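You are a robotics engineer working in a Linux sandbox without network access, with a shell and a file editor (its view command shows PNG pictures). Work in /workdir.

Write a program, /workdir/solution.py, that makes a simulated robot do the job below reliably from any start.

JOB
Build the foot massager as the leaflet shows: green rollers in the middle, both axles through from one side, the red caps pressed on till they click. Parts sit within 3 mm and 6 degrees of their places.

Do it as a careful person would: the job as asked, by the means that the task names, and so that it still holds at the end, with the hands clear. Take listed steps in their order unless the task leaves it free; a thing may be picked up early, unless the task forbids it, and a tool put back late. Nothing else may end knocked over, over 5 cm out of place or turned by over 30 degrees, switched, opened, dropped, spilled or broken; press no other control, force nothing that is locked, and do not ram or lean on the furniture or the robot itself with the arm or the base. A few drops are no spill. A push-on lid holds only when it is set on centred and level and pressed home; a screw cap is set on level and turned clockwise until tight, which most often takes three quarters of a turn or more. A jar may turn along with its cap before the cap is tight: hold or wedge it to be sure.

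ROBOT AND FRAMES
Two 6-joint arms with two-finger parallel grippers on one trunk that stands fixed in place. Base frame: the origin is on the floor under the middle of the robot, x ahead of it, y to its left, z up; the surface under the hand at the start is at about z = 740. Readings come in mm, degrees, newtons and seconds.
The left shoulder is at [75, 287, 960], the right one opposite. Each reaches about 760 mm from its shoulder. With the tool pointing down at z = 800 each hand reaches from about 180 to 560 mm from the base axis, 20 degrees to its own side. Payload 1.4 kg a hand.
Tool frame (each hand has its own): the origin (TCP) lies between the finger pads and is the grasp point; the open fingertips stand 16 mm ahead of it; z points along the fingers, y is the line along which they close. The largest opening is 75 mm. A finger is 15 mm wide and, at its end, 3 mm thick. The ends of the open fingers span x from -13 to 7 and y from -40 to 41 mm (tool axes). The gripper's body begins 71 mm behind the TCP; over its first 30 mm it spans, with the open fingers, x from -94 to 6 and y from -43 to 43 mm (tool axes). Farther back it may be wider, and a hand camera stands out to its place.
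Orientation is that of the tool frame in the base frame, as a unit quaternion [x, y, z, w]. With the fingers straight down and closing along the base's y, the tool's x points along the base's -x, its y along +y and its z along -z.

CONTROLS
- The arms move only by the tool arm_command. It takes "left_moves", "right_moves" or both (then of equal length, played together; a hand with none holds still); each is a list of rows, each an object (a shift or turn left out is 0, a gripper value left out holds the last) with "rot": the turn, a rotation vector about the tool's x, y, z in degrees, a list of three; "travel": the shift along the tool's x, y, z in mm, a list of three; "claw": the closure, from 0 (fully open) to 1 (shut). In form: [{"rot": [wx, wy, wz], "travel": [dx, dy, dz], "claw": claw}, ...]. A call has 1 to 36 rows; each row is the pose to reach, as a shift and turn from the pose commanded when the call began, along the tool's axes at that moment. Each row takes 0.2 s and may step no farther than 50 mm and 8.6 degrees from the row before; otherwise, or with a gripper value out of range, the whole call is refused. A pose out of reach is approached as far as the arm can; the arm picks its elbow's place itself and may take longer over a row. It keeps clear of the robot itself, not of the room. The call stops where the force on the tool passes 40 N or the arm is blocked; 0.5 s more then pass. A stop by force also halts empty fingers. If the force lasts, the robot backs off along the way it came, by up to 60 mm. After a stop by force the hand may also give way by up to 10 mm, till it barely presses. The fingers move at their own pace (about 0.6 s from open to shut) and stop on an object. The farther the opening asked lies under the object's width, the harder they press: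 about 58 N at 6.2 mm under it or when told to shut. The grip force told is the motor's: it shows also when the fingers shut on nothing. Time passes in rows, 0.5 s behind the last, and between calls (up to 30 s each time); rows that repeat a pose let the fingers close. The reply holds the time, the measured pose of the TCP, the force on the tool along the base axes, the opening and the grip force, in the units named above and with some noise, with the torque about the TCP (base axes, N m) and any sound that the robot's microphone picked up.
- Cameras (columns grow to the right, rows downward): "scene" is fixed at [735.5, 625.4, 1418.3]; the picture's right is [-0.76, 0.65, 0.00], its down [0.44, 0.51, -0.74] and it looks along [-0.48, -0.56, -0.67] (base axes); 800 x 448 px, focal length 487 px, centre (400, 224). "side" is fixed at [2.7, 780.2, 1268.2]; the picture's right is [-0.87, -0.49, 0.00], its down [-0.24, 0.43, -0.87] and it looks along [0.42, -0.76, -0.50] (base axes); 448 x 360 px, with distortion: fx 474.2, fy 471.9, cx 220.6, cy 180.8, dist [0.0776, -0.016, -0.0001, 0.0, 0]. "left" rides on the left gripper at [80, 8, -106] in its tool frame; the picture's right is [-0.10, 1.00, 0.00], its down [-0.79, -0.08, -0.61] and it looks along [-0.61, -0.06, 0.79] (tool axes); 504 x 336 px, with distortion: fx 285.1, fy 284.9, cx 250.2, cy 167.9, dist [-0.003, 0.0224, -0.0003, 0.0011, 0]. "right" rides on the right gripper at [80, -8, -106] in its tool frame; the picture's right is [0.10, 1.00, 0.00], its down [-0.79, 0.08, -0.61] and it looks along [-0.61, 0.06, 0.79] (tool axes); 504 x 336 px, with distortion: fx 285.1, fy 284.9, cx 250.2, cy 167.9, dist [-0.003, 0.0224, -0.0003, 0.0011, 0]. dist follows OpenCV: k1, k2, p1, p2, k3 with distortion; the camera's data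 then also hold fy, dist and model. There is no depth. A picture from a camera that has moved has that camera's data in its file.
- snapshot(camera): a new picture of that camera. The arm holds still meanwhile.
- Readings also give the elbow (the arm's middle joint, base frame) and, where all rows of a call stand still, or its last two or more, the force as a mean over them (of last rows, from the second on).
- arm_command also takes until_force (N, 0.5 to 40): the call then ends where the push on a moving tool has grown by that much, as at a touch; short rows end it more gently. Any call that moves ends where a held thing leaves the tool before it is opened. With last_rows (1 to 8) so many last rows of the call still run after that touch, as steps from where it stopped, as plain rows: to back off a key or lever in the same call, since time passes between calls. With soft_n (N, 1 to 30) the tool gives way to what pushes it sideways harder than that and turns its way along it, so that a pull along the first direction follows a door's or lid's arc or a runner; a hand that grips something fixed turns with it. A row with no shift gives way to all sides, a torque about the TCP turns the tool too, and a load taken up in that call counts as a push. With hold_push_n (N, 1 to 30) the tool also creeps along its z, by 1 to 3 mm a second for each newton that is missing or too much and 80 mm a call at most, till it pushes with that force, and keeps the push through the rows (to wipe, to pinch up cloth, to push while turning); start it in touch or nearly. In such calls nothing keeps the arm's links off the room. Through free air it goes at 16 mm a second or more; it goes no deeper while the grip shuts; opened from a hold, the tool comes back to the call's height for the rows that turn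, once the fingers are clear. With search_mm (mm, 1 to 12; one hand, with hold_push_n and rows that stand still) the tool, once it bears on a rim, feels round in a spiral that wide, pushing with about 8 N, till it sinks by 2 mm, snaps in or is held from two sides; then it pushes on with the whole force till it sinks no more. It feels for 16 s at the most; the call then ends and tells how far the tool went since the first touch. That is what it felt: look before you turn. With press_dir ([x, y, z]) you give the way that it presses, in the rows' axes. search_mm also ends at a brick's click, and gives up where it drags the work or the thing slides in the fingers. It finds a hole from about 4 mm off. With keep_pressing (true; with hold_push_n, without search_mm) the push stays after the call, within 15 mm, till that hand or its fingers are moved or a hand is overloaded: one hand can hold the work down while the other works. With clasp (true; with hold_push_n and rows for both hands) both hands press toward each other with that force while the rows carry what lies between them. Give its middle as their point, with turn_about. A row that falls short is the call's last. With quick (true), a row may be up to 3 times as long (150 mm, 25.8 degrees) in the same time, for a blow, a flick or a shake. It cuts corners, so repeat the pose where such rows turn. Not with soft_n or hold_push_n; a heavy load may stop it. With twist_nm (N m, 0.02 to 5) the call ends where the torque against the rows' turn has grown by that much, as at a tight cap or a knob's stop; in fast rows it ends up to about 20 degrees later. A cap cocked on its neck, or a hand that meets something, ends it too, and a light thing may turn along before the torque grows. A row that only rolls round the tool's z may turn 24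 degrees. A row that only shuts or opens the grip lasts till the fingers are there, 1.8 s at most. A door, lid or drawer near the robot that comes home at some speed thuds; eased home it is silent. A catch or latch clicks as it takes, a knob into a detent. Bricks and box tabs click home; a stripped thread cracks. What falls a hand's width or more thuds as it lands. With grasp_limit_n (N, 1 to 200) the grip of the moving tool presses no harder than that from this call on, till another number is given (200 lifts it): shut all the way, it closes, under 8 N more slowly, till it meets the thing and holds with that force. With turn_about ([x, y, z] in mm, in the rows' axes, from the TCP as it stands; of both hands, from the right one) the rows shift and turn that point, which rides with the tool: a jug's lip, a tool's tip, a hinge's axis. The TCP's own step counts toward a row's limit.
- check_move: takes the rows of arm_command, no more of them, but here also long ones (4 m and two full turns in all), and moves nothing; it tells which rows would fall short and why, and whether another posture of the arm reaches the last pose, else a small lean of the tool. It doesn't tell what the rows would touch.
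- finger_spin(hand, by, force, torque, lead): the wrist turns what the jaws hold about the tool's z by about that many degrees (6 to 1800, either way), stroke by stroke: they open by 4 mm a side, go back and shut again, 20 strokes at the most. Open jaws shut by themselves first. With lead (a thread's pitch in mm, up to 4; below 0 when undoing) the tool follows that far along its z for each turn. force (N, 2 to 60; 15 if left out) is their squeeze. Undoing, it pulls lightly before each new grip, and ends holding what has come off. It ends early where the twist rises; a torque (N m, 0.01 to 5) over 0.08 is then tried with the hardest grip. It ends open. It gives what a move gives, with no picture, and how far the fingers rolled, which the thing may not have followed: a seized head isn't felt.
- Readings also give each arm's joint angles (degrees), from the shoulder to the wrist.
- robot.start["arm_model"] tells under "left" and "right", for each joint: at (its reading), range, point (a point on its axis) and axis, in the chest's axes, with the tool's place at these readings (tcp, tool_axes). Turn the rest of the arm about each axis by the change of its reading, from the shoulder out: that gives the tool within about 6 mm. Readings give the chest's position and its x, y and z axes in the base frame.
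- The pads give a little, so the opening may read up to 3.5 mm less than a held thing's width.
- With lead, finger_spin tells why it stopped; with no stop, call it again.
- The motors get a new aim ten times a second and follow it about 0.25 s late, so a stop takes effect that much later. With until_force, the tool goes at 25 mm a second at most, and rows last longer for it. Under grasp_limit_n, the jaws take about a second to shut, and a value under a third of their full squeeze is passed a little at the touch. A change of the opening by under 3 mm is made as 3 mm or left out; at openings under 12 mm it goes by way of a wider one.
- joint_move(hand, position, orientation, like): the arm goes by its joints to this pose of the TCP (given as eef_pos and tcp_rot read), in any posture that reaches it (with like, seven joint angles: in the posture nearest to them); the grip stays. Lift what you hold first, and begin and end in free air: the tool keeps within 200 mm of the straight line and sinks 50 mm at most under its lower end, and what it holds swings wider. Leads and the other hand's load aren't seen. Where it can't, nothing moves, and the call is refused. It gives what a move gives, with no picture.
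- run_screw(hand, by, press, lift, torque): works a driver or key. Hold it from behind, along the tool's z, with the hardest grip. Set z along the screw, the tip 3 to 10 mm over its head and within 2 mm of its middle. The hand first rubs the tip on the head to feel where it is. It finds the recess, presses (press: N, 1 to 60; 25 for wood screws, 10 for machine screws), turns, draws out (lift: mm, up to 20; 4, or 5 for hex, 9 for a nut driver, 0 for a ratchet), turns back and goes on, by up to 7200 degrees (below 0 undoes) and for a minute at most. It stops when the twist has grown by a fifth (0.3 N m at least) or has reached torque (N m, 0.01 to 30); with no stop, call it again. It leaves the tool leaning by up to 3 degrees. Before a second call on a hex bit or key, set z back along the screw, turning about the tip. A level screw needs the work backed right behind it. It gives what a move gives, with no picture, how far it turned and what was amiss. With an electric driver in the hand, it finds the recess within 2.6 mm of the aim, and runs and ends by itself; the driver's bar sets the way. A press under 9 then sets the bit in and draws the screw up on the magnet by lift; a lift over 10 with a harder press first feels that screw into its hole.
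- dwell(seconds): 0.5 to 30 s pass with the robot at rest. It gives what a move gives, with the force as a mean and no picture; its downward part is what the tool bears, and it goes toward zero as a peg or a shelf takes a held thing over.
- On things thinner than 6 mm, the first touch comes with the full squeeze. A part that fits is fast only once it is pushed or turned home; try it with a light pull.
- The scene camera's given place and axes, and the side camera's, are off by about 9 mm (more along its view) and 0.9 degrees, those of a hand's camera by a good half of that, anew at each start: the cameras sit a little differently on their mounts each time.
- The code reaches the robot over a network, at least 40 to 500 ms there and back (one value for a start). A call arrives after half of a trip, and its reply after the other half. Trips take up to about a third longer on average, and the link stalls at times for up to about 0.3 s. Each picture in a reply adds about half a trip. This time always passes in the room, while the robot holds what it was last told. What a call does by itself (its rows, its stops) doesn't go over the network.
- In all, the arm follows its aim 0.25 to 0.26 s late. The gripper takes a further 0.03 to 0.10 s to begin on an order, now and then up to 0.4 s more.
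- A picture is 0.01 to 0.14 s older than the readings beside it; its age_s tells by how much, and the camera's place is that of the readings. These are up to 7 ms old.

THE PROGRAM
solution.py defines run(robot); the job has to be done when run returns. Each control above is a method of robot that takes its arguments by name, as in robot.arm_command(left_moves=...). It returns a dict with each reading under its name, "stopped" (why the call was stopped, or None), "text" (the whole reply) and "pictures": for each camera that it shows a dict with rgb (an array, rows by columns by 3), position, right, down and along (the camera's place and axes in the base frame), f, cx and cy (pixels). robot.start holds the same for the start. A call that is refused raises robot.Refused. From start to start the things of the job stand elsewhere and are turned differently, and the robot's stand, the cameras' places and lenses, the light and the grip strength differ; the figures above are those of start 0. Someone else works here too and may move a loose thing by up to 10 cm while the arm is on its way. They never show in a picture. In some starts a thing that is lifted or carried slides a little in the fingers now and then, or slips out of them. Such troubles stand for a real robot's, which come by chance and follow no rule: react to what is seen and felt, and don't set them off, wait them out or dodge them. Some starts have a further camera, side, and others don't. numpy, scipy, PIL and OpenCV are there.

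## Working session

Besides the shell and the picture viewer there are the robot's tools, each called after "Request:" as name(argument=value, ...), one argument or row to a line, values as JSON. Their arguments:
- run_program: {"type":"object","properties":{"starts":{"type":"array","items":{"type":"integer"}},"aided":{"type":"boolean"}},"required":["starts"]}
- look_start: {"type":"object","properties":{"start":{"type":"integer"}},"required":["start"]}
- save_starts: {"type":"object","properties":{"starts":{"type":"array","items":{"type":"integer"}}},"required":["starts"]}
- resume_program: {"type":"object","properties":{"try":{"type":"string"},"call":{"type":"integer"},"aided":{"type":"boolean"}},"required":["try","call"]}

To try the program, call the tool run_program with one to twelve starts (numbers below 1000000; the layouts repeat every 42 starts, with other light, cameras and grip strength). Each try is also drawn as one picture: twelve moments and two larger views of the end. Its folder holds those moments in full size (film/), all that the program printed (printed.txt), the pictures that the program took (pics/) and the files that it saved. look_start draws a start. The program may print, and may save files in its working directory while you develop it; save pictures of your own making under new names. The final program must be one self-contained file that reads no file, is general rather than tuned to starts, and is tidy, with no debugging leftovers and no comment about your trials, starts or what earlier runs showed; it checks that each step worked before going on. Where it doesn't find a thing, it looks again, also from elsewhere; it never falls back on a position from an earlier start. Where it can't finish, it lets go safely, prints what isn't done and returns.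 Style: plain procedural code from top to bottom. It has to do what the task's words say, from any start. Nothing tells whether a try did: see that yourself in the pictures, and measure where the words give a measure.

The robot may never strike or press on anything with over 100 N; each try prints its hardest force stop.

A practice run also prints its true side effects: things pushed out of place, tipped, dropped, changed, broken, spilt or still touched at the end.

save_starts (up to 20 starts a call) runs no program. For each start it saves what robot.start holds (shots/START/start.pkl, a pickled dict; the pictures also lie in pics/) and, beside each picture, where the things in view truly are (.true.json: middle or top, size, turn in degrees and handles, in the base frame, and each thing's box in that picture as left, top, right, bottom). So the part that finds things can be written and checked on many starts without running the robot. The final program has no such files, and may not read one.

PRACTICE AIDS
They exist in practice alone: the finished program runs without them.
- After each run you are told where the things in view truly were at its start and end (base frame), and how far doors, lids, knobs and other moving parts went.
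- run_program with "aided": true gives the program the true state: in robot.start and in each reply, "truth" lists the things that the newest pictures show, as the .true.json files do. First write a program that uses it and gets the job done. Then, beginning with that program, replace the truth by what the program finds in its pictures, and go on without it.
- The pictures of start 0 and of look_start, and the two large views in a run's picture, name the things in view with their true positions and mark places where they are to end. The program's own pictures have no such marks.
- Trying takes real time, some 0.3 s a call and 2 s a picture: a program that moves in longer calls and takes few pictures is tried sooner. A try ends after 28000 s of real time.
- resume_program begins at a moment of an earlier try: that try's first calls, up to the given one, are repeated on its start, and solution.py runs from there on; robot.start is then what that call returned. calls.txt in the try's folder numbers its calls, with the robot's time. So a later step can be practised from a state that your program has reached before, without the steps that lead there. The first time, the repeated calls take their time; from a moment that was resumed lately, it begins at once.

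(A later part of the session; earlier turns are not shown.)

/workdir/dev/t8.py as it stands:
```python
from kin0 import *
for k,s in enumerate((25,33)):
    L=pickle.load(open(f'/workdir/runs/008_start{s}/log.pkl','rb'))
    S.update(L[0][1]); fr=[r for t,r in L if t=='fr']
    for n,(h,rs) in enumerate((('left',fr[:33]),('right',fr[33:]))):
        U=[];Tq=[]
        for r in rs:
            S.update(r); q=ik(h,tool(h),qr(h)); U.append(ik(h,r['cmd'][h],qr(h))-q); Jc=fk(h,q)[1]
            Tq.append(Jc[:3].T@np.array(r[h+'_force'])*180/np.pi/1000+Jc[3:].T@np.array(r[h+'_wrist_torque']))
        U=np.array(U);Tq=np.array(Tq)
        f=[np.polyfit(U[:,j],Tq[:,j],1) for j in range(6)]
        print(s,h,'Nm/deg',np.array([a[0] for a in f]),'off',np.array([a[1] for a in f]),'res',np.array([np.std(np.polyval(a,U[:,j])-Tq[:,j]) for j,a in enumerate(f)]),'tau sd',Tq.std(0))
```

```bash
cd /workdir && cat src/i_handling.py
```

```text
# ---------------------------------------------------------------- taking parts

OPENING = {"brown": 62, "green": 62, "cap": 40, "axle": 40}
HIGHEST_GRIP = {"brown": 9, "green": 9, "cap": 2.5, "axle": 3}     # above the usual one
ROLLER_GAP = 53     # the opening with which the fingers fit between the rows


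def shut(hand, width):
    """Shut the fingers and tell whether they hold something of this width."""
    set_gap(hand, 0)
    say("shut", hand, arms[hand]["gap"])  #D
    return width - 3.5 < arms[hand]["gap"] < width + 5


def forget(part):
    world["parts"] = [other for other in world["parts"] if other is not part]


def search(kind, hand, near):
    """Look for loose parts round a point, then over the whole table."""
    park(OTHER[hand])
    target = (*near[:2], TABLE_Z + 20)
    views = [look(hand, target, bearing(hand, near) + swerve, 20, 360) for swerve in (-60, 0, 60)]
    register([view for view in views if view], kind)
    if sum(part["kind"] == kind for part in world["parts"]) < COUNT[kind]:
        register(survey(hand) + survey(OTHER[hand]), kind)


def grasp_for(hand, part):
    """The part's pose, turned and rolled as the hand can best take it, or None.

    A roller may be taken from either end. A cap may be taken a little askew, and turns square in the fingers.
    The fingertips may brush the table.
    """
    kind, best, most = part["kind"], None, 0
    lift = shift(z=max(0, TABLE_Z + RADIUS[kind] + 2 - part["place"][2, 3]))
    for yaw, lean in itertools.product({"axle": (0,), "cap": (0, 6, -6, 12, -12)}.get(kind, (0, 180)), LEANS):
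        place = part["place"] @ turn(z=yaw)
        merit = lean_merit(hand, [lift @ place], HOLD[kind], OPENING[kind], things(part), lean)
        merit *= 1 - abs(wrap(yaw, 180)) / 100 - 0.05 * (place[1, 0] < 0)
        if merit > most:
            best, most = place @ turn(x=lean), merit
    return best


def slipped(hand):
    return arms[hand]["gap"] < 2 * RADIUS[arms[hand]["held"]["kind"]] - 7


def check_hold(hand):
    if slipped(hand):
        raise Mishap("the " + arms[hand]["held"]["kind"] + " part has slipped out")


def held_place(hand):
    return tool(hand) @ arms[hand]["held"]["grip"]


def hand_bodies(hand):
    return [(tool(hand), fingers(arms[hand]["gap"])), (tool(hand), PALM)]


def sight_held(hand, views):
    """Measure how the held part lies in the fingers, in which it may have slid or swivelled. False if unseen."""
    check_hold(hand)
    dump("held", views, hand=hand)  #D
    held = arms[hand]["held"]
    blockers = things() + hand_bodies(hand)
    fits = []
    spread = [0.3, 1, 4, 0.01, 1, 0.5] if views[0]["hand"] == hand else [3, 1.5, 3, 0.01, 3, 1.2]
    for droop in (0, 4, -4, 8, -8, 12, -12, 17, -17, 22, 28, 34):
        guess = tool(hand) @ turn(y=droop * np.sign(held["grip"][1, 1])) @ held["grip"]
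        fits.append(fit_part(views, guess, held["kind"], spread, blockers, ([12, 8, 5], [4, 3, 2])))
        found = fits[-1]  #D
        say("held seen", droop, len(views), found["agree"], found["share"], found["sure"], to_step(inv(held_place(hand)) @ found["place"]))  #D
        if fits[-1]["sure"] == len(views) and fits[-1]["share"] > 0.72:
            break
    found = max(fits, key=lambda each: each["agree"] * each["share"] * (1.25 if each is fits[0] else 1))
    for i, view in enumerate(views): show(view, [(found["place"], held["shape"])], f"held{i}", gripper_of(view) + blockers)  #D
    if found["sure"]:
        held["grip"] = inv(tool(hand)) @ found["place"]
    return found["sure"] > 0


def sight_from_other(hand, target, distance, viewpoints):
    """Measure with the other hand's camera how the part in this hand lies to the frame."""
    for swerve, steepness in ((0, 1), (0, 0.4), (25, 0.7), (-25, 0.7)):
        views = [look(OTHER[hand], apply(world["frame"], target), yaw_of(world["frame"]) + heading + swerve,
                      tilt * steepness, distance, 30) for heading, tilt in viewpoints]
        views = [view for view in views if view and take_in_frame(view)]
        if views and sight_held(hand, views):
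            return
    raise Mishap("the " + arms[hand]["held"]["kind"] + " part is not to be seen in the hand")


def draw_back(hand):
    """Draw a held axle out of the frame, or a cap off its axle, and raise the hand."""
    held = arms[hand]["held"]
    if held and held["kind"] in ("axle", "cap"):
        length = SHAFT_LENGTH if held["kind"] == "axle" else CAP_LENGTH / 2
        line_up = inv(world["frame"]) @ held_place(hand)
        x, y, z = apply(line_up, (length, 0, 0))
        depth = 12 + CHEEK_OUT + x if held["kind"] == "axle" else 28 + CHEEK_OUT - x
        if depth > 0 and abs(x) < 110 and abs(abs(y) - ROW) < 9 and abs(z - BORE) < 9 and abs(line_up[0, 0]) > 0.95:
            creep(hand, held_place(hand) @ shift(x=-depth) @ inv(held["grip"]), 12, 9)
    follow(hand, way_up(hand), touching=True)


def free_spots(kind):
    """Points on the bare table, away from all things and from the axles' way, those handy for this kind first."""
    taken = apply(world["frame"], np.vstack([FOOTPRINT, CORRIDOR]))[:, :2]
    room = np.minimum(np.minimum(obstacles(), world["room"]), cKDTree(taken).query(GRID)[0])
    handy = (380, SIDE[WORKER[kind]] * 100)
    return peaks(np.minimum(room, 60) - norm(GRID - handy, axis=2) / 15 + 30 * (room > 25), 25, 45)


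def corners_of(kind):
    return np.vstack([corners for corners, _ in SHAPES[kind]["solids"]])


def approach(hand, place):
    """The poses at which a hand begins and ends its way down."""
    return [shift(z=8) @ raised(hand, place), place]


def can_lay(hand, kind, place, put, room):
    """Whether a hand at the pose put can lay a part at this place, given a map of the free table."""
    points = apply(place, np.linspace(corners_of(kind).min(0), corners_of(kind).max(0), 20) * [1, 0, 0])
    return (on_map(room, points).min() > 8 and clearance(points, things()) > 8
            and room_for(hand, approach(hand, put), OPENING[kind], things()) > 5)


def takes_of(part):
    """Ways to take a part, the plainest first: the hand's pose, the part's once gripped, and the pitch to lay it with.

    A part that stands on end is tipped most of the way, and falls the rest. One that is taken askew
    turns square to the fingers.
    """
    place, over = part["place"], shift(*middle_of(part)) @ shift(z=8)
    if abs(place[2, 0]) > 0.7:
        return [(over @ downward(heading, 35), place, -35) for heading in range(0, 360, 30)]
    askews, quarters = ((0,), (0, 180)) if part["kind"] == "axle" else ((0, 15, -15, 30, -30), (0, 180, 90, -90))
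    return [(over @ downward(yaw_of(place) + askew + quarter, pitch), over @ turn(z=askew) @ inv(over) @ place, pitch)
            for askew, pitch, quarter in itertools.product(askews, (0, 25, 40, 48), quarters)]


def usable(kind, laid):
    """Whether a part that is laid down so will lie about along the axles' way, and within its hand's reach."""
    facing = -laid[1, 0] if kind == "axle" else laid[1, 0]
    if kind in ROLLERS or abs(laid[2, 0]) > 0.2:
        facing = abs(facing)
    if kind != "axle":
        laid = flat(*laid[:2, 3], TABLE_Z + RADIUS[kind], yaw_of(laid) % 180)
    return facing > 0.88 and best_lean(WORKER[kind], [level(laid)], HOLD[kind], OPENING[kind], things()) is not None


def relay_plan(part):
    """A hand and its poses for taking a part that cannot be used as it lies, and for laying it down well.

    If that cannot be done at once, the part is only brought to where both hands reach it. None if
    neither hand can take it.
    """
    kind, room = part["kind"], np.minimum(obstacles(), world["room"])
    spots = free_spots(kind)
    takes = [(hand, take, place, pitch) for hand in (WORKER[kind], OTHER[WORKER[kind]]) if not arms[hand]["held"]
             for take, place, pitch in takes_of(part)
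             if room_for(hand, approach(hand, take), OPENING[kind], things(part)) > 4]
    for well, (hand, take, place, pitch) in itertools.product((True, False), takes[:8]):
        for spot, heading in itertools.product(spots, range(0, 360, 15)):
            put = shift(*spot, TABLE_Z) @ downward(heading, pitch)
            laid = put @ inv(take) @ place
            rest = shift(z=TABLE_Z + 1.5 - apply(laid, corners_of(kind))[:, 2].min())
            if (not well or usable(kind, rest @ laid)) and can_lay(hand, kind, rest @ laid, rest @ put, room):
                return hand, take, rest @ put
    return None


def lower_onto_table(hand, put):
    travel(hand, shift(z=20) @ put)
    creep(hand, put, 7, 3)
    release(hand, OPENING[arms[hand]["held"]["kind"]], (0, 0, 50))


def put_down(hand):
    """Lay what a hand holds on a free part of the table, if possible so that it can be used from there."""
    park(OTHER[hand])
    kind, grip = arms[hand]["held"]["kind"], arms[hand]["held"]["grip"]
    room, yaws = np.minimum(obstacles(), world["room"]), (-90, 90, -70, 70, -110, 110, -45, 45, 0, 180, -135, 135)
    for well, spot, yaw in itertools.product((True, False), free_spots(kind), yaws):
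        place = flat(*spot, TABLE_Z + RADIUS[kind] + 2, yaw)
        put = place @ inv(grip)
        if (not well or usable(kind, place)) and can_lay(hand, kind, place, put, room) and route(hand, put):
            say("put down", kind, well, spot, yaw)  #D
            lower_onto_table(hand, put)
            return
    raise Mishap("there is no place to lay the " + kind + " part down")


def lay_aside(hand):
    """Put down what a hand holds and see where it has come to lie, so that it can be taken afresh."""
    kind = arms[hand]["held"]["kind"]
    put_down(hand)
    search(kind, hand, tool(hand)[:3, 3])


def relay(part):
    """Lay a part afresh, or else move the frame, which may hem it in."""
    kind, plan = part["kind"], relay_plan(part)
    if plan is None:
        part["berth"] = 45
        place_frame()
        search(kind, WORKER[kind], middle_of(part))
        raise Mishap("neither hand could take the " + kind + " part")
    hand, take, put = plan
    say("relay", kind, hand, take[:3, 3], take[:3, 2], put[:3, 3], put[:3, 2])  #D
    park(OTHER[hand])
    travel(hand, shift(z=60) @ take)
    set_gap(hand, OPENING[kind])
    settle(hand, shift(z=60) @ take, 2)
    if creep(hand, take, 12) and shut(hand, 2 * RADIUS[kind]):
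        forget(part)
        arms[hand]["held"] = dict(kind=kind, shape=SHAPES[kind], grip=inv(take) @ part["place"], put=put)
        lower_onto_table(hand, put)
    else:
        release(hand, OPENING[kind], (0, 0, 50))
    search(kind, WORKER[kind], tool(hand)[:3, 3])


def pick_up(hand, kind, place):
    """Grip the part at this pose and lift it a little. Tells whether it has come along.

    The lower finger of a leaning hand may pinch a slat of the part's cradle, so such a hand grips higher up.
    """
    move(hand, place @ shift(z=24) @ HOLD[kind])
    settle(hand, place @ shift(z=24) @ HOLD[kind], 1.5)
    for more in (0, 0.17):
        grasp = place @ shift(z=min(HIGHEST_GRIP[kind], RADIUS[kind] * (abs(place[2, 1]) + more))) @ HOLD[kind]
        if creep(hand, grasp, 9):
            settle(hand, grasp, 1.0 if kind == "cap" else 1.5, tries=5)
        gripped = shut(hand, 2 * RADIUS[kind])
        grip = pose(inv(HOLD[kind])[:3, :3], apply(inv(tool(hand)), place[:3, 3]) * [1, 0, 1])
        say("grasped", np.arcsin(place[2, 1]) / RAD, to_step(inv(place) @ tool(hand) @ inv(HOLD[kind])))  #D
        if gripped and creep(hand, shift(z=10) @ grasp, 11, 6):
            arms[hand]["held"] = dict(kind=kind, shape=SHAPES[kind], grip=grip)
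            return True
        set_gap(hand, OPENING[kind])
        if not gripped:
            break
    return False


def in_the_way(part):
    """Whether a loose part lies in the frame, or so high up that a passing hand might meet it."""
    x, y, z = apply(inv(world["frame"]), part["place"][:3, 3])
    return abs(x) < CHEEK_OUT and abs(y) < 70 or z > 55


def fetch(kind):
    """Take a loose part of this kind, after a close look from two sides."""
    hand = WORKER[kind]
    park(OTHER[hand])
    if arms[hand]["held"]:
        return
    if not loose([kind]):
        search(kind, hand, world["frame"][:3, 3])
    parts = sorted(loose([kind]), key=lambda part: norm(middle_of(part) - world["frame"][:3, 3]))
    parts = list(filter(in_the_way, parts)) or parts
    part, place = next(((part, place) for part in parts for place in [grasp_for(hand, part)] if place is not None),
                       (None, None))
    if not parts:
        raise Mishap("no " + kind + " part is to be seen")
    if part is None:
        relay(parts[0])
        raise Mishap("the " + kind + " part had to be laid afresh")
    middle = middle_of(part)
    set_gap(hand, OPENING[kind])
    across = min((yaw_of(place) + 90, yaw_of(place) - 90), key=lambda yaw: abs(wrap(yaw - bearing(hand, middle))))
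    views = [look(hand, middle, across, 30, 210)]
    travel(hand, place @ shift(z=60) @ HOLD[kind])
    views = [view for view in views + [snap(hand)] if view]
    dump("look", views, index=[each is part for each in world["parts"]].index(True))  #D
    lying, found = part["place"], refit(views, part)
    say("close look", kind, found["agree"], found["share"], found["sure"], to_step(inv(lying) @ found["place"]))  #D
    for i, view in enumerate(views): show(view, [(found["place"], SHAPES[kind])], f"look{i}")  #D
    if found["sure"] < len(views):
        search(kind, hand, middle)
        raise Mishap("the " + kind + " part isn't where it was")
    part["place"] = found["place"]
    if not aligned(found["place"], lying):
        raise Mishap("the " + kind + " part lies otherwise than it seemed")
    if kind == "cap" and hollow(views[-1], found["place"] @ turn(z=180) @ shift(x=CAP_LENGTH / 2)):
        part["place"] = found["place"] @ turn(z=180)
        raise Mishap("the cap lies the other way round")
    place = found["place"] @ inv(lying) @ place
    if not pick_up(hand, kind, place):
        move(hand, place @ shift(z=60) @ HOLD[kind], touching=True)
        search(kind, hand, middle)
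        raise Mishap("the " + kind + " part hasn't come up with the fingers")
    forget(part)
    draw_back(hand)
    check_hold(hand)


def release(hand, gap, way):
    """Open the fingers to a gap and draw the hand off by this shift."""
    set_gap(hand, gap)
    arms[hand]["held"] = None
    move(hand, shift(*way) @ tool(hand), 8, touching=True)
    arms[hand]["claw"] = 0.0
```

```bash
cd /workdir && cat src/j_steps.py
```

```text
# ---------------------------------------------------------------- the rollers

def see_rollers():
    """Measure the seated rollers along their axis. Those that have left their cradles count as loose again."""
    views = {side: see_frame("right", yaw_of(world["frame"]) + 90, 55 * side) for side in (-1, 1)}
    dump("seated2", list(views.values()))  #D
    rollers, strays = seated(ROLLERS), []
    for part in rollers:
        part["seat"][0, 3] = np.clip(part["seat"][0, 3], -ROLLER_LENGTH, ROLLER_LENGTH)
    for part in rollers:
        near = [view for side, view in views.items() if side != -part["side"]]
        others = things(part)[1:]
        found = fit_part(near, place_of(part), part["kind"], [4, 2, 0.5, 0.01, 0.5, 3], others)
        offset = to_step(inv(place_of(part)) @ found["place"])
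        share = max(coloured(view, found["place"], SHAPES[part["kind"]], others + [(world["frame"], CHEEKS)])
                    for view in near)
        if (found["sure"] or share > 0.5) and abs(offset[1]) < 3.5 and abs(offset[5]) < 8:
            part["seat"] = part["seat"] @ shift(x=offset[0])
        elif not seated(["axle"], np.sign(part["seat"][1, 3])):
            strays.append(part)
        say("   seated", part["kind"], part["seat"][:2, 3], found["agree"], found["share"], offset, "STRAY" if strays and strays[-1] is part else "")  #D
    for side, view in views.items(): show(view, things()[:1] + [(place_of(p), SHAPES[p["kind"]]) for p in world["parts"] if "seat" in p], f"seated{side}")  #D
    for part in strays:
        forget(part)
    for kind in {part["kind"] for part in strays}:
        search(kind, "right", world["frame"][:3, 3])


def over_frame(hand, spot):
    """Bring the hand to a pose that depends on the frame's place, and see that the frame is there."""
    confirmed = False
    for _ in range(4):
        travel(hand, spot())
        view = snap(hand)
        if not take_in_frame(view) and not confirmed:
            confirmed = bool(see_frame(hand))
        elif miss(hand, spot()) < 12:
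            return view
    raise Mishap("the frame isn't where it was")


def lay_roller(kind, row, side):
    """Lower a roller into its cradle. An outer one comes down clear of its cheek and is then pushed up to it."""
    hand = WORKER[kind]
    fetch(kind)
    held = arms[hand]["held"]
    others = {part["side"]: part["seat"][0, 3] for part in seated(ROLLERS, row)}
    if not side:
        x = (others[1] + others[-1]) / 2
    else:
        x = side * max(OUTER_SEAT - 5, (OUTER_SEAT + ROLLER_LENGTH + side * others.get(0, -20 * side)) / 2)
    lean = lean_at(hand, [shift(z=z) @ seat(kind, row, x) for z in (50, 5)], inv(held["grip"]), ROLLER_GAP, things())

    def spot(dx=0, z=50):
        return world["frame"] @ shift(z=z) @ seat(kind, row, x + dx) @ turn(x=lean) @ inv(held["grip"])

    if not sight_held(hand, [over_frame(hand, spot)]):
        sight_from_other(hand, (x, row * ROW, 60), 280, [(60, 40)])
    touched_frame()
    for dx in (0, 2.5, -2.5, 5, -5) if 0 in others or not side else (0, -3 * side, -6 * side):
        settle(hand, spot(dx, 49), 0.8, focus(loose=tool(hand)[2, :3]))
        if creep(hand, spot(dx, 4), 7, 3) or miss(hand, spot(dx, 4)) < 7:
            break
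        check_hold(hand)
        move(hand, spot(dx, 49), touching=True)
    else:
        put_down(hand)
        for each in ROLLERS:
            search(each, hand, world["frame"][:3, 3])
        raise Mishap("the roller meets something on its way down")
    if side:
        dx = side * (OUTER_SEAT + 3) - x
        creep(hand, spot(dx, 0), 6)
    settle(hand, spot(dx, -0.5), 1.2, tries=2)
    check_hold(hand)
    say("laid", lean, dx, apply(inv(world["frame"]), held_place(hand)[:3, 3]))  #D
    release(hand, ROLLER_GAP, spot()[:3, :3] @ held["grip"][:3, 2] * 45)
    world["parts"].append(dict(kind=kind, side=side, seat=seat(kind, row, side * OUTER_SEAT)))


def shift_roller(part, distance):
    """Slide a seated roller along the frame's x."""
    hand, hold = "right", shift(z=4) @ HOLD[part["kind"]]
    lean = lean_at(hand, [shift(x, 0, z) @ part["seat"] for x, z in ((0, 45), (0, 2), (distance / 2, 2))],
                   hold, ROLLER_GAP, things(part))

    def spot(z=45):
        return world["frame"] @ part["seat"] @ turn(x=lean) @ shift(z=z) @ hold

    set_gap(hand, ROLLER_GAP)
    over_frame(hand, spot)
    settle(hand, spot(), 1.0, focus(loose=tool(hand)[2, :3]))
    touched_frame()
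    if creep(hand, spot(0), 12):
        settle(hand, spot(0), 1.0, tries=4)
        if shut(hand, 2 * ROLLER_RADIUS):
            goal = shift(*world["frame"][:3, 0] * distance) @ tool(hand)
            creep(hand, goal, 5)
            settle(hand, goal, 0.7, tries=3)
            say("shifted", part["kind"], distance, to_step(inv(world["frame"]) @ tool(hand) @ inv(goal) @ world["frame"]))  #D
            part["seat"] = shift(x=distance) @ part["seat"]
        elif not seated(["axle"], np.sign(part["seat"][1, 3])):
            forget(part)
    release(hand, ROLLER_GAP, (spot() - spot(0))[:3, 3])
    if all(other is not part for other in world["parts"]):
        search(part["kind"], hand, middle_of(part))


def fill_row(row):
    """Lay the rollers that a row lacks: first the brown ones at the cheeks, then the green one between them."""
    for _ in range(10):
        held = arms["right"]["held"]
        if not held and seated(ROLLERS):
            see_rollers()
        there = {part["side"]: part for part in seated(ROLLERS, row)}
        lacking = [side for side in (-1, 1, 0) if side not in there]
        astray = [part for side, part in there.items() if side and side * part["seat"][0, 3] < PITCH]
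        if not lacking:
            return
        if lacking == [0] and astray and not held:
            shift_roller(astray[0], astray[0]["side"] * (OUTER_SEAT + 2) - astray[0]["seat"][0, 3])
        else:
            lay_roller("brown" if lacking[0] else "green", row, lacking[0])
        say("TRUTH", truth_local())  #D
    raise Mishap("the rollers don't stay in their cradles")


def space_rollers():
    """Spread the rollers evenly, which their axles have dragged to one side."""
    for tolerance in (1.2, 1.2, 1.4, 1.7, 2.0):
        see_rollers()
        jobs = [(part, part["side"] * PITCH - np.clip(part["seat"][0, 3], -OUTER_SEAT, OUTER_SEAT))
                for part in seated(ROLLERS)]
        jobs = [(part, way) for part, way in jobs if (way * part["side"] or abs(way)) > tolerance]
        if not jobs:
            return
        for part, distance in sorted(jobs, key=lambda job: -job[0]["side"] * np.sign(job[1])):
            shift_roller(part, distance)
        say("TRUTH", truth_local())  #D
    raise Mishap("the rollers don't stay evenly spaced")


# ---------------------------------------------------------------- the axles

AXLE_STAGES = (-157, -140, -100, -58, -18, 2)     # each ends just past a place where the tip may catch
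GLINT = 1.5                                       # by which the bright steel is seen too high
ENTRY_OFFSETS = ((0, 0), (0, 2), (0, -2), (2, 1), (-2, 1), (0, 4), (0, -4), (3, -2), (-3, -2))
TIP_OFFSETS = ((0, 0), (0, -2), (0, 2), (2, 0), (-2, 0), (0, -4), (3, -2), (-3, -2))


def watch_frame(before):
    """Follow the frame with the right camera, which stands still. Gives the new fit."""
    seen = fit_frame(snap("right"), before["place"])
    if not seen["score"]:
        raise Mishap("the frame isn't where it was")
    moved = to_step(inv(before["place"]) @ seen["place"])
    touched_frame(world["frame"] @ flat(*moved[:2], 0, moved[5]))
    return seen


def bring_axle(row):
    """Bring an axle to the frame and see how it hangs in the fingers. Gives the lean for pushing it into a row."""
    hand = "left"
    fetch("axle")
    held = arms[hand]["held"]
    near = seat("axle", -1, -AXLE_TRAVEL)       # here the table is behind the steel, and not the white leaflet
    lean = lean_at(hand, [near], inv(held["grip"]))
    travel(hand, raised(hand, world["frame"] @ near @ turn(x=lean) @ inv(held["grip"])))
    sight_from_other(hand, (-80, 0, 45), 310, [(115, 45)])
    places = [world["frame"] @ seat("axle", row, x) for x in (-AXLE_TRAVEL, 5)]
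    if best_lean(hand, places, inv(held["grip"])) is None and best_lean(hand, places, HOLD["axle"]) is not None:
        lay_aside(hand)
        raise Mishap("the axle has swivelled too far in the fingers")
    return lean_at(hand, [inv(world["frame"]) @ place for place in places], inv(held["grip"]))


def push_axle(row):
    """Push an axle through a row. Where its tip catches, draw it back a little and aim it beside the last try.

    An axle that butts against the first cheek soon swivels in the fingers, and is then sighted anew.
    """
    hand, lean = "left", bring_axle(row)
    held = arms[hand]["held"]

    def spot(x, y=0, z=0):
        """The axle at x from home, with its tip set off by y and z: once well inside, by a tilt about the hole."""
        depth = SHAFT_LENGTH + x - 7
        aside = turn(0, -z / depth / RAD, y / depth / RAD) if depth > 40 else shift(0, y, z)
        axle = seat("axle", row, 7) @ aside @ shift(x - 7, 0, GLINT)
        return world["frame"] @ axle @ turn(x=lean) @ inv(held["grip"])

    weights = focus(apply(held["grip"], [(0, 0, 0), (SHAFT_LENGTH, 0, 0)]), held["grip"][:3, 0])
    travel(hand, spot(-AXLE_TRAVEL))
    settle(hand, spot(8 - AXLE_TRAVEL), 1.2, weights)
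    sight_from_other(hand, (-80, 0, 30), 310, [(105, 45), (140, 10)])
    spare = line(hand, arms[hand]["q"], spot(5), 70)
    view = look("right", apply(world["frame"], (0, 0, 25)), yaw_of(world["frame"]) + 160, 30, 320, 28, spare)
    seen = fit_frame(view, world["frame"]) if view else dict(score=0)
    if not seen["score"] or gap_between(seen["place"], world["frame"])[0] > 6:
        raise Mishap("the frame isn't where it was")
    settle(hand, spot(10 - AXLE_TRAVEL), 1.0, weights)
    touched_frame()
    for x in AXLE_STAGES:
        for offset in TIP_OFFSETS if x > AXLE_STAGES[0] else ENTRY_OFFSETS[:3 + 2 * world["misses"]]:
            if any(offset):
                creep(hand, spot(x - 26), 12, 8, weights)
                settle(hand, spot(x - 24, *offset), 1.0, weights, 4)
            if creep(hand, spot(x, *offset), 8, 4, weights):
                settle(hand, spot(x, *offset), 2, weights, 3)
            seen = watch_frame(seen)
            short = (spot(x, *offset) - tool(hand))[:3, 3] @ world["frame"][:3, 0]
            say("axle in", x, offset, short < 4.5, 0, to_step(inv(spot(x) @ held["grip"]) @ held_place(hand)), truth_local("steel"))  #D
            check_hold(hand)
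            if x > 0 or short < 4.5:
                break
        else:
            world["misses"] += 1
            raise Mishap("the axle has caught on its way")
    release(hand, OPENING["axle"], spot(0)[:3, :3] @ held["grip"][:3, :3] @ (-8, 0, 30))
    world["parts"].append(dict(kind="axle", seat=seat("axle", row)))


# ---------------------------------------------------------------- the caps

CAP_OFFSETS = ((0, 0), (0, -2), (0, 2), (2, 0), (-2, 0))
CAP_PLAY = 5    # how far from its depth a cap may seem that is on the tip of its axle
FLEX = 0.05     # the share by which the joints give way further than they read


def strain(hand, point, way):
    """Degrees by which the joints give way for each newton of a push through a point.

    A command far ahead of its hand counts as a block, so the push is aimed as far downward as
    keeps that lead short.
    """
    arm = arms[hand]
    _, axes, points = chain(hand, arm["q"] + arm["zero"], arm["base"])
    effect = jacobian(axes, points, point)[:3]
    for down in np.arange(0, 0.65, 0.1):
        give = (way - (0, 0, down)) @ effect / RAD / 1000 / STIFFNESS
        if norm(effect @ give) < 4.2:
            break
    say("strain", hand, down, give * 30)  #D
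    return give


def clicked():
    """Whether the cap was heard to snap on, and not to pop off since."""
    return world["sounds"][-1:] in (["snap"], ["click"])


def squeeze(point, way, span):
    """Press the hands together along a line, harder and harder, until something clicks.

    The joints are commanded as much further as they give way, so that the hands keep their poses.
    Gives how much closer than span they have come.
    """
    poses = {hand: tool(hand) for hand in HANDS}
    give = {hand: strain(hand, point, SIDE[hand] * way) for hand in HANDS}
    extra = {hand: np.zeros(6) for hand in HANDS}
    bent = {hand: arms[hand]["q"] for hand in HANDS}
    distance, closed = (poses["right"] - poses["left"])[:3, 3] @ way - span, 0
    for force in range(4, 48, 2):
        aims = {}
        for hand, share in zip(HANDS, (0.35, -0.65)):
            q = line(hand, bent[hand], shift(*way * closed * share) @ poses[hand], 50)[-1]
            extra[hand] = np.clip(extra[hand] + 0.3 * (q - bent[hand]), -3, 3)
            aims[hand] = [q + arms[hand]["droop"] + extra[hand] + (1 + FLEX) * force * give[hand]]
        lead = max(abs(aims[hand][0] - arms[hand]["q"])[0] for hand in HANDS)
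        if lead > 9.7 or force > 12 and abs(closed - distance - 1) > CAP_PLAY:
            break
        done = command(aims, hold=1)
        bent = {hand: arms[hand]["q"] - done * FLEX * force * give[hand] for hand in HANDS}
        closed = sum(SIDE[hand] * (tool(hand, bent[hand]) - poses[hand])[:3, 3] @ way for hand in HANDS)
        say("squeeze", force, done, *[to_step(inv(world["frame"]) @ tool(h, bent[h]) @ inv(poses[h]) @ shift(*point) @ pose(world["frame"][:3, :3])) - np.r_[apply(inv(world["frame"]), point), 0, 0, 0] for h in HANDS], closed - distance, world["frame"][:3, :3].T @ world["robot"].last["left_force"], world["frame"][:3, :3].T @ world["robot"].last["right_force"], np.array([(arms[h]["aim"] - arms[h]["q"])[0] for h in HANDS]))  #D
        if DEBUG_SQUEEZE: snap("right"); say("      ", truth_local("axle"))  #D
        if not done or clicked():
            break
    command({hand: list(np.linspace(arm["aim"], bent[hand] + arm["droop"], 13)[1:]) for hand, arm in arms.items()}, 1)
    say("eased", *[to_step(inv(world["frame"]) @ tool(h) @ inv(poses[h]) @ shift(*point) @ pose(world["frame"][:3, :3])) - np.r_[apply(inv(world["frame"]), point), 0, 0, 0] for h in HANDS], world["robot"].last["left_force"], world["robot"].last["right_force"])  #D
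    return closed - distance


def stands_out(view, part):
    """How far a seated axle or cap is seen from its place, along its own x, or None if it isn't seen."""
    fits = [fit_part([view], place_of(part) @ shift(x), part["kind"], [4, 0.5, 0.5, 0.01, 0.1, 0.1], things(part))
            for x in (0, -5, -10, -15)]
    found = max(fits, key=lambda each: each["agree"] * each["share"] ** 2)
    say("   home", part["kind"], [(f["agree"], round(f["share"], 2), round(to_step(inv(place_of(part)) @ f["place"])[0], 1)) for f in fits], to_step(inv(place_of(part)) @ found["place"]))  #D
    show(view, [(world["frame"], FRAME), (found["place"], SHAPES[part["kind"]])], "home", gripper_of(view) + things(part))  #D
    return to_step(inv(place_of(part)) @ found["place"])[0] if found["sure"] else None


def take_end(part):
    """Take a seated axle by its head, or a cap on its tip. Gives how far that stands from home."""
    kind = part["kind"]
    hand, hold = WORKER[kind], BACKING if kind == "axle" else HOLD[kind]
    lean = lean_at(hand, [part["seat"] @ shift(x) for x in (-25, 0)], hold, OPENING[kind], things()[:1])

    def spot(x=-25, z=45):
        return place_of(part) @ turn(x=lean) @ shift(x, 0, z) @ hold

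    arms[hand]["claw"] = 1 - OPENING[kind] / 75
    out = min(stands_out(over_frame(hand, spot), part) or 0, 0)
    move(hand, spot(out - 4, 24))
    settle(hand, spot(out - 4, 24), 1.5)
    touched_frame()
    if creep(hand, spot(out, 0), 9):
        settle(hand, spot(out, 0), 1.2, tries=4)
    if not shut(hand, 2 * KNOB):
        if kind == "cap":
            forget(part)
        raise Mishap("the fingers missed the " + kind + " part at the frame")
    return -out


def offer_cap(row):
    """Slip a cap over the tip of an axle, whose head the left hand takes. Gives how far it is from home."""
    hand = "right"
    fetch("cap")
    held = arms[hand]["held"]
    aside = shift(0, *CAP_OFFSETS[world["misses"] % len(CAP_OFFSETS)])
    lean = lean_at(hand, [seat("cap", row, x) for x in (35, 0)], HOLD["cap"])

    def spot(x=30, z=32):
        return world["frame"] @ aside @ shift(z=z) @ seat("cap", row, x) @ turn(x=lean) @ inv(held["grip"])

    over_frame(hand, spot)
    sight_from_other(hand, (70, 15 * row, 45), 260, [(50, 40), (-15, 40)])
    say("TRUTH", truth_local("axle"), "thought", apply(inv(world["frame"]), held_place(hand)[:3, 3]))  #D
    out = take_end(*seated(["axle"], row))
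    backing = tool("left")
    check_hold(hand)
    weights = focus(apply(held["grip"], [(0, 0, 0), (40, 0, 0)]), held["grip"][:3, 0])
    move(hand, spot(26, 0))
    settle(hand, spot(22, 0), 0.8, weights)
    for x in (17, 13, 9, 5):
        if not creep(hand, spot(x, 0), 5, 2, weights):
            break
    check_hold(hand)
    return out + (tool(hand) - spot(0, 0) + backing - tool("left"))[:3, 3] @ world["frame"][:3, 0]


def press_cap(row):
    """Press a cap on the tip of an axle, whose head the left hand holds against it.

    A cap that doesn't click is drawn off and offered again. As it may have slid in the fingers, it
    is now and then left on the tip instead, and taken afresh.
    """
    if seated(["cap"], row):
        distance = sum(take_end(part) for part in seated(["cap", "axle"], row)[::-1])
    else:
        distance = offer_cap(row)
    cap, way = dict(kind="cap", seat=seat("cap", row)), world["frame"][:3, 0]
    span = (tool("right") - tool("left"))[:3, 3] @ way - distance
    world["sounds"] = []
    touched_frame()
    for _ in range(2):
        depth = squeeze(middle_of(cap), way, span) - 1
        if clicked() or abs(depth) > CAP_PLAY:
            break
    world["misses"] += not clicked()
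    if arms["right"]["held"]:
        if not clicked() and (depth < -CAP_PLAY or world["misses"] % 2):
            raise Mishap("the cap hasn't gone on the axle")
        check_hold("right")
        world["parts"].append(cap)
    set_gap("right", OPENING["cap"])
    for hand in HANDS:
        release(hand, OPENING["cap"], -50 * tool(hand)[:3, 2])
    if not clicked():
        raise Mishap("the cap hasn't clicked")
```

```bash
cd /workdir && ls runs | tail -30; ls runs/050_start191; grep -n "out of reach" runs/050_start191/calls.txt | head; cat runs/050_start191/printed.txt | head -40; cat build.py
```

```text
048_start9
049_start168
049_start169
049_start170
049_start171
049_start172
049_start173
049_start174
049_start175
049_start176
049_start177
049_start178
049_start179
050_start180
050_start181
050_start182
050_start183
050_start184
050_start185
050_start186
050_start187
050_start188
050_start189
050_start190
050_start191
051_start191
052_start182
052_start191
054_start191
055_start0
calls.txt
film
film.png
pics
printed.txt
solution.py
Mishap: the right hand was stopped on its way
Mishap: the right hand cannot rise
Mishap: the right hand cannot rise
Mishap: the right hand cannot rise
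Mishap: the right hand cannot rise
Mishap: the right hand cannot rise
Mishap: the right hand cannot rise
Mishap: the right hand cannot rise
Mishap: the right hand cannot rise
Mishap: the right hand cannot rise
Mishap: the right hand cannot rise
Mishap: the right hand cannot rise
Mishap: the right hand cannot rise
Mishap: the right hand cannot rise
Not done: the second cap, spacing the rollers
Mishap: the right hand cannot rise
Mishap: the right hand cannot rise
"""build.py final | dev [extra.py]"""
import sys,glob,re
src=''.join(open(f).read() for f in sorted(glob.glob('/workdir/src/*.py')))
if sys.argv[1]=='final':
    src=''.join(l for l in src.splitlines(True) if not l.rstrip().endswith('#D')).rstrip()+'\n'
else:
    src+=open('/workdir/dev/devkit.py').read()
    opt=dict(a.split('=') for a in sys.argv[2:])
    src+=f"RESUME={opt.get('resume') and glob.glob('/workdir/runs/'+opt['resume'].replace(':','*/state_')+'.pkl')[0]!r}\nSTOP={opt.get('stop')!r}\n"
    if opt.get('resume'):
        import pickle;f=glob.glob('/workdir/runs/'+opt['resume'].replace(':','*/state_')+'.pkl')[0];print(f,'call',pickle.load(open(f,'rb'))[2]['n'])
    src+=open('/workdir/dev/'+opt.get('main','main.py')).read()
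compile(src,'solution.py','exec')
open('/workdir/solution.py','w').write(src)
print(len(src.splitlines()),'lines')
```

```bash
cd /workdir && cat /tmp/r1.py; echo ------; cat /tmp/r5.py; echo ------; cat /tmp/t8.py; echo ------; cat dev/lib.py; ls dev
```

```text
import sys; sys.path.insert(0,'/workdir/dev')
from lib import *
import lib
def replay(d,layout,verbose=True):
    st=pickle.load(open(f'/workdir/shots/{layout}/start.pkl','rb'))
    arms.clear();world.clear();world.update(frame=np.eye(4),sightings=[],stands=[],views=[],parts=[],sounds=[],failures=0)
    for h in HANDS: set_up_arm(h,st)
    note(st)
    for h in HANDS: sight_fingers(prepare(h,st['pictures'][h]))
    pics=pics_upto(d,9999)
    hands=['left' if 'left' in os.path.basename(p) else 'right' for p in pics]
    return pics,hands
if __name__=='__main__':
    d=sys.argv[1]; pics,hands=replay(d,sys.argv[2])
    print([os.path.basename(p) for p in pics[:30]])
    n=int(sys.argv[3])
    world['views']=[load_pic(p) for p in pics[:n]]
    find_frame(world['views']); map_table(25)
    for p in pics[n:int(sys.argv[4])]:
        v=load_pic(p); world['views'].append(v); take_in_frame(v)
    map_table(0)
    for k in SHAPES: register(world['views'],k)
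    for p in world['parts']: print(p['kind'],p['place'][:3,3],p['place'][:3,0])
    pickle.dump((arms,world),open('/tmp/r1.pkl','wb'))
------
import sys; sys.path.insert(0,'/workdir/dev')
from lib import *
d='runs/050_start182/pics/'
for kind,ns in (('brown',(559,561,563)),('brown',(585,587,589)),('brown',(609,611,613)),('brown',(633,635,637)),('green',(699,701,703))):
    A,W=pickle.load(open('/tmp/r1.pkl','rb')); arms.update(A); world.update(W)
    world['frame']=on_table(470,-60,-110); world['parts']=[p for p in world['parts'] if p['kind']!=kind and (p['kind']=='cap' or p['kind']=='green' and p['place'][1,3]<-300 and p['place'][2,3]<780)]
    V=[load_pic(d+f'{n}_right.png') for n in ns]
    register(V,kind)
    print(ns,[(p['place'][:3,3],p['place'][:3,0],grasp_for('right',p) is not None) for p in loose([kind])])
------
import sys; sys.path.insert(0,'/workdir/dev')
from lib import *
import lib
lib.say=lambda *a:None
seen=set()
for f in sorted(glob.glob('/workdir/runs/0[34][0-9]*/state_studied.pkl'))[::-1]:
    s=f.split('/')[-2].split('start')[1]
    if s in seen: continue
    seen.add(s)
    world.clear(); restore(f); world['failures']=0
    old=world['parts']; world['parts']=[]; t=time.time()
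    try:
        for k in SHAPES: register(world['views'],k)
    except KeyError as e: print(s,'old',e); continue
    new=world['parts']
    diff=[]
    for p in new:
        o=min((q for q in old if q['kind']==p['kind']),key=lambda q:norm(middle_of(q)-middle_of(p)),default=p)
        d=norm(middle_of(o)-middle_of(p))
        if d>1.5 or abs(p['place'][:3,0]@o['place'][:3,0])<0.99: diff.append((p['kind'],round(d,1),p['place'][:3,0],o['place'][:3,0]))
    print(s,len(old),len(new),round(time.time()-t,1),diff)
------
"""offline access to the solution's pieces"""
import glob,pickle,os,json,time
_src=''.join(open(f).read() for f in sorted(glob.glob('/workdir/src/*.py')))+open('/workdir/dev/devkit.py').read()
open('/workdir/dev/_all.py','w').write(_src)
exec(compile(_src,'/workdir/dev/_all.py','exec'))
DEV['offline']=True
np.set_printoptions(precision=2,suppress=True,linewidth=200)
from mont import mont
def begin_offline(st):
    arms.clear();world.clear();world.update(sightings=[],stands=[],views=[])
    for h in HANDS: set_up_arm(h,st)
    note(st)
    return {h:sight_fingers(prepare(h,st['pictures'][h])) for h in HANDS}
def crop(view,im,pt,r,k):
    u,v=(pixels(view,np.array(pt))*k).astype(int);im=np.pad(im,((r*k*2,)*2,(r*k*2,)*2,(0,0)));u=np.clip(u,-r*k,504*k)+2*r*k;v=np.clip(v,-r*k,336*k)+2*r*k
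    return np.ascontiguousarray(im[v-r*k:v+r*k,u-r*k:u+r*k])
def load_pic(f,gap=75):
    p=json.load(open(f[:-4]+'.json'));p['rgb']=np.array(Image.open(f).convert('RGB'));h='left' if 'left' in f.split('/')[-1] else 'right'
    arms[h]['gap']=gap;C=given_camera(p)@inv(arms[h]['mount']);arms[h]['q']=joints_for(h,arms[h]['base']@C)+arms[h]['zero']
    return mask_gripper(prepare(h,p))

def pics_upto(d,n):
    """the snapshot files of a run up to call n"""
    pics=sorted((p for p in glob.glob(d+'/pics/*.png') if not os.path.basename(p).startswith('000')),key=lambda p:int(os.path.basename(p).split('_')[0]))
    k=sum('snapshot' in l and int(l.split()[0])<=n for l in open(d+'/calls.txt'))
    return pics[:k]
_all.py
b_vision_old.py
base0.py
cal18.pkl
cal25.pkl
cal33.pkl
calall.pkl
devkit.py
e1.py
e2.py
e3.py
e4.py
e5.py
e6.py
e7.py
e8.py
ed.py
judge.py
kin0.py
leaf.py
lib.py
m1.py
m2.py
main.py
main_aside.py
mont.py
sight.pkl
t1.pkl
t1.py
t10.py
t11.py
t12.py
t13.py
t14.py
t15.py
t16.py
t17.py
t18.py
t19.py
t2.py
t20.py
t21.py
t22.py
t23.py
t24.py
t25.py
t26.py
t27.py
t28.py
t29.py
t3.py
t30.py
t31.py
t32.py
t33.py
t4.py
t40.py
t41.py
t42.py
t43.py
t44.py
t45.py
t5.py
t50.py
t51.py
t52.py
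t53.py
t54.py
t55.py
t6.py
t7.py
t8.py
t9.py
v25.pkl
vis0.py
x1.py
x2.py
x3.py
```

```bash
cd /workdir && for d in 051_start191 052_start191 054_start191 055_start0 052_start182; do echo == $d; ls runs/$d; grep -h -i "reach" runs/$d/printed.txt | cut -c1-600 | head -8; done; cat runs/054_start191/solution.py | tail -60; cat dev/devkit.py; cat dev/main.py
```

```text
== 051_start191
calls.txt
film
film.png
printed.txt
solution.py
right hand out of reach, approached as far as the arm can: row 3 (row 3: joint 6 at its end (1 is at the shoulder); short by 8.0 mm and 2.0 degrees)
== 052_start191
calls.txt
film
film.png
log.txt
pics
printed.txt
solution.py
state_studied.pkl
texts.txt
== 054_start191
calls.txt
film
film.png
printed.txt
solution.py
right hand out of reach, approached as far as the arm can: row 1 (row 1: the arm would meet the other arm; short by 7.0 mm and 1.0 degrees)
== 055_start0
calls.txt
film
film.png
pics
printed.txt
solution.py
right 12 t 2.3 [302.3, -42.0, 973.5] [41.8, 24.6, 0.0, 76.0, 78.6, 89.4, 41.5] None ['right hand out of reach, approached as far as the arm can: row 3 (row 3: the arm would meet the other arm; short by 30.0 mm and 0.0 degrees)']
right 36 t 10.1 [300.5, -44.6, 972.8] [41.7, 23.8, 0.0, 77.2, 78.0, 89.4, 41.6] None ['right hand out of reach, approached as far as the arm can: row 14 (row 14: the arm would meet the other arm; short by 8.0 mm and 0.0 degrees)']
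right 12 t 18.1 [447.2, -180.1, 970.0] [15.5, 41.6, 0.0, 49.8, 87.2, 89.8, 15.4] None ['right hand out of reach, approached as far as the arm can: row 4 (row 4: joint 4 at its end (1 is at the shoulder); short by 32.0 mm and 0.0 degrees)']
right 36 t 26.5 [449.1, -179.2, 967.6] [15.5, 42.7, 0.0, 48.7, 87.6, 89.8, 15.5] None ['right hand out of reach, approached as far as the arm can: row 16 (row 16: joint 4 at its end (1 is at the shoulder); short by 11.0 mm and 0.0 degrees)']
right 22 t 35.8 [261.0, -181.0, 965.1] [20.7, -14.7, 0.0, 120.9, 72.6, 89.6, 117.1] None ['right hand out of reach, approached as far as the arm can: row 13 (row 13: joint 6 at its end (1 is at the shoulder); short by 0.0 mm and 7.0 degrees)']
== 052_start182
calls.txt
film
film.png
log.txt
pics
printed.txt
solution.py
state_studied.pkl
texts.txt
def run(robot):
    print(robot.start["stopped"])
    print(robot.start["text"])
    r = robot.arm_command(left_moves=[{}] * 3, right_moves=[{}] * 3)
    print(r["stopped"])
    print(r["text"])


# ======== development only
import pickle, time, os, sys, traceback
from PIL import Image
np.set_printoptions(precision=1, suppress=True, linewidth=200)
DEV = dict(n=0, trace=[], shown=0, t=0, truth={}, t0=time.time(), offline=False)
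PAL = np.array([(0,0,0),(60,90,200),(128,128,128),(240,200,100),(130,60,20),(255,0,0),(0,200,0)], np.uint8)
def say(*a):
    text = f"[{DEV['n']} {DEV['t']:.0f}s] " + " ".join(f"{x:.2f}" if isinstance(x, float) else str(x) for x in a)
    if DEV["offline"]: print(text); return
    with open("log.txt", "a") as f: f.write(text + "\n")
def trace(hand, path, aims, way, before, touching):
    if 0: DEV["trace"].append(dict(n=DEV["n"], hand=hand, goal=path[-1], aim=aims[-1], way=way, before=before, q=arms[hand]["q"], touching=touching, rows=len(path), droop=arms[hand]["droop"].copy()))
def draw(view, items=(), k=2, gamma=.8, blockers=None, lab=False):
    im = cv2.resize(PAL[view['label']] if lab else (255*(view['rgb'].clip(0,255)/255)**gamma).astype(np.uint8), None, fx=k, fy=k, interpolation=cv2.INTER_NEAREST if lab else cv2.INTER_CUBIC)
    for place, shape in items:
        P, N = outline(view, place, shape, gripper_of(view) if blockers is None else blockers); uv = pixels(view, apply(place, P))
        if len(uv) == 0: continue
        o = find_edges(view, uv, N, shape, 3)
        for u, x in zip(uv, o): cv2.circle(im, tuple(int(round(a)) for a in (u+.5)*k-.5), 1, (255,0,255) if np.isnan(x) else (0,255,255) if abs(x) < 2*shape['rough'] else (255,255,0), -1)
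    return im
def show(view, items, name, blockers=None):
    if DEV["offline"]: return
    Image.fromarray(draw(view, items, blockers=blockers)).save(f"o{DEV['n']:03d}_{name}.jpg", quality=88)
def checkpoint(name):
    keep = {k: v for k, v in world.items() if k != "robot"}
    def slim(v): return {k: (x if k not in ("rgb", "light") else x.astype(np.float16)) for k, x in v.items()}
    memo = {}
    def one(v, full):
        if id(v) not in memo: memo[id(v)] = slim(v) if full else {k: x for k, x in v.items() if k in ("hand", "q")}
        return memo[id(v)]
    keep["views"] = [one(v, name in ("survey", "studied")) for v in world["views"]]
    if name not in ("survey", "studied"): keep["views"] = []
    pickle.dump((arms, keep, DEV), open(f"state_{name}.pkl", "wb")); say("CHECKPOINT", name)
def dump(name, views, **more):
    if DEV["offline"]: return
    slim = [{k: (x if k not in ("rgb", "light") else x.astype(np.float16)) for k, x in v.items()} for v in views]
    keep = {k: v for k, v in world.items() if k in ("frame", "parts")}
    pickle.dump((arms, keep, slim, more, DEV["truth"][max(DEV["truth"])] if DEV["truth"] else None), open(f"d{DEV['n']:03d}_{name}.pkl", "wb"))
def undump(path):
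    A, W, V, more, T = pickle.load(open(path, "rb"))
    arms.clear(); arms.update(A); world.update(W); DEV["truth"] = {0: T} if T else {}
    for v in V:
        for k in ("rgb", "light"): v[k] = v[k].astype(np.float32)
    return V, more
def restore(path):
    A, W, D = pickle.load(open(path, "rb"))
    arms.clear(); arms.update(A); world.update(W); DEV.update({k: D[k] for k in ("n", "t", "truth", "stage") if k in D})
    for s in world["sightings"]: s.update(s.pop("view", {}))
    for v in world["views"]:
        for k in ("rgb", "light"): v[k] = v[k].astype(np.float32)
class Spy:
    def __init__(self, robot): self.robot = robot; self.start = robot.start; self.Refused = robot.Refused; self.see(robot.start)
    def see(self, r):
        DEV["t"] = r.get("t", DEV["t"])
        if "left_force" in r: self.last = r
        if r.get("truth"): DEV["truth"] = {DEV["n"]: r["truth"]}
        if "text" in r and not DEV["offline"]: open("texts.txt", "a").write(f"--- {DEV['n']}\n" + r["text"] + "\n")
        odd = [l for l in r.get("text", "").split("\n") if l and not l.startswith(("t:", "left", "right", "chest", "stops so far"))]
        if odd and "t" in r and DEV["n"]: say("TEXT", odd)
        return r
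    def __getattr__(self, name):
        def call(**k):
            r = getattr(self.robot, name)(**k); DEV["n"] += 1
            return self.see(r)
        return call
def truth(name=""):
    if not DEV["truth"]: return []
    return [(t["name"][:6], t["centre"], t["yaw"], t["tilt"]) for t in DEV["truth"][max(DEV["truth"])] if name in t["name"]]
DEBUG_SQUEEZE = False
def truth_local(only=""):
    """true parts in the true frame's axes"""
    T = DEV["truth"][max(DEV["truth"])] if DEV["truth"] else []
    F = [t for t in T if "frame" in t["name"]]
    if not F: return "no frame"
    yaw = F[0]["yaw"] + (0 if np.sin(F[0]["yaw"] * RAD) < 0 else 180)
    f = flat(*F[0]["centre"][:2], TABLE_Z, yaw)
    return f"frame {F[0]['centre']} {yaw} " + " ".join(f"{t['name'][:4]}{apply(inv(f), t['centre'])}{t['tilt'] if t['tilt'] != 90 else ''}" for t in T if only in t["name"] and "frame" not in t["name"] and norm(apply(inv(f), t["centre"])[:2]) < 130)

NAMES = ["studied", "placed", "row1", "row-1", "squared", "cap1", "cap-1", "spaced"]
def run(robot):
    robot = Spy(robot)
    world.update(robot=robot, frame=np.eye(4), sightings=[], stands=[], views=[], parts=[], sounds=[], failures=0)
    if RESUME: restore(RESUME); note(robot.start) if "left_eef_pos" in robot.start else None
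    else:
        for hand in HANDS: set_up_arm(hand, robot.start)
        note(robot.start)
        for hand in HANDS: sight_fingers(prepare(hand, robot.start["pictures"][hand]))
    skip = bool(RESUME)
    if RESUME and "state_mishap" in RESUME:
        first = DEV["stage"]; recover(); skip = False
    else: first = 0
    try:
        for i, (name, (_, *step)) in enumerate(zip(NAMES, STEPS)):
            if i < first: continue
            if skip: skip = not RESUME.endswith(f"state_{name}.pkl"); continue
            DEV["stage"] = i
            if not attempt(*step): say("NOT DONE", name); print("NOT DONE", name); break
            say("TRUTH", truth_local()); checkpoint(name)
            if name == STOP: break
        else: say("BUILT"); print("BUILT")
        let_go()
    except Exception:
        say(traceback.format_exc()); checkpoint("failed")
    say("real", time.time() - DEV["t0"])
```

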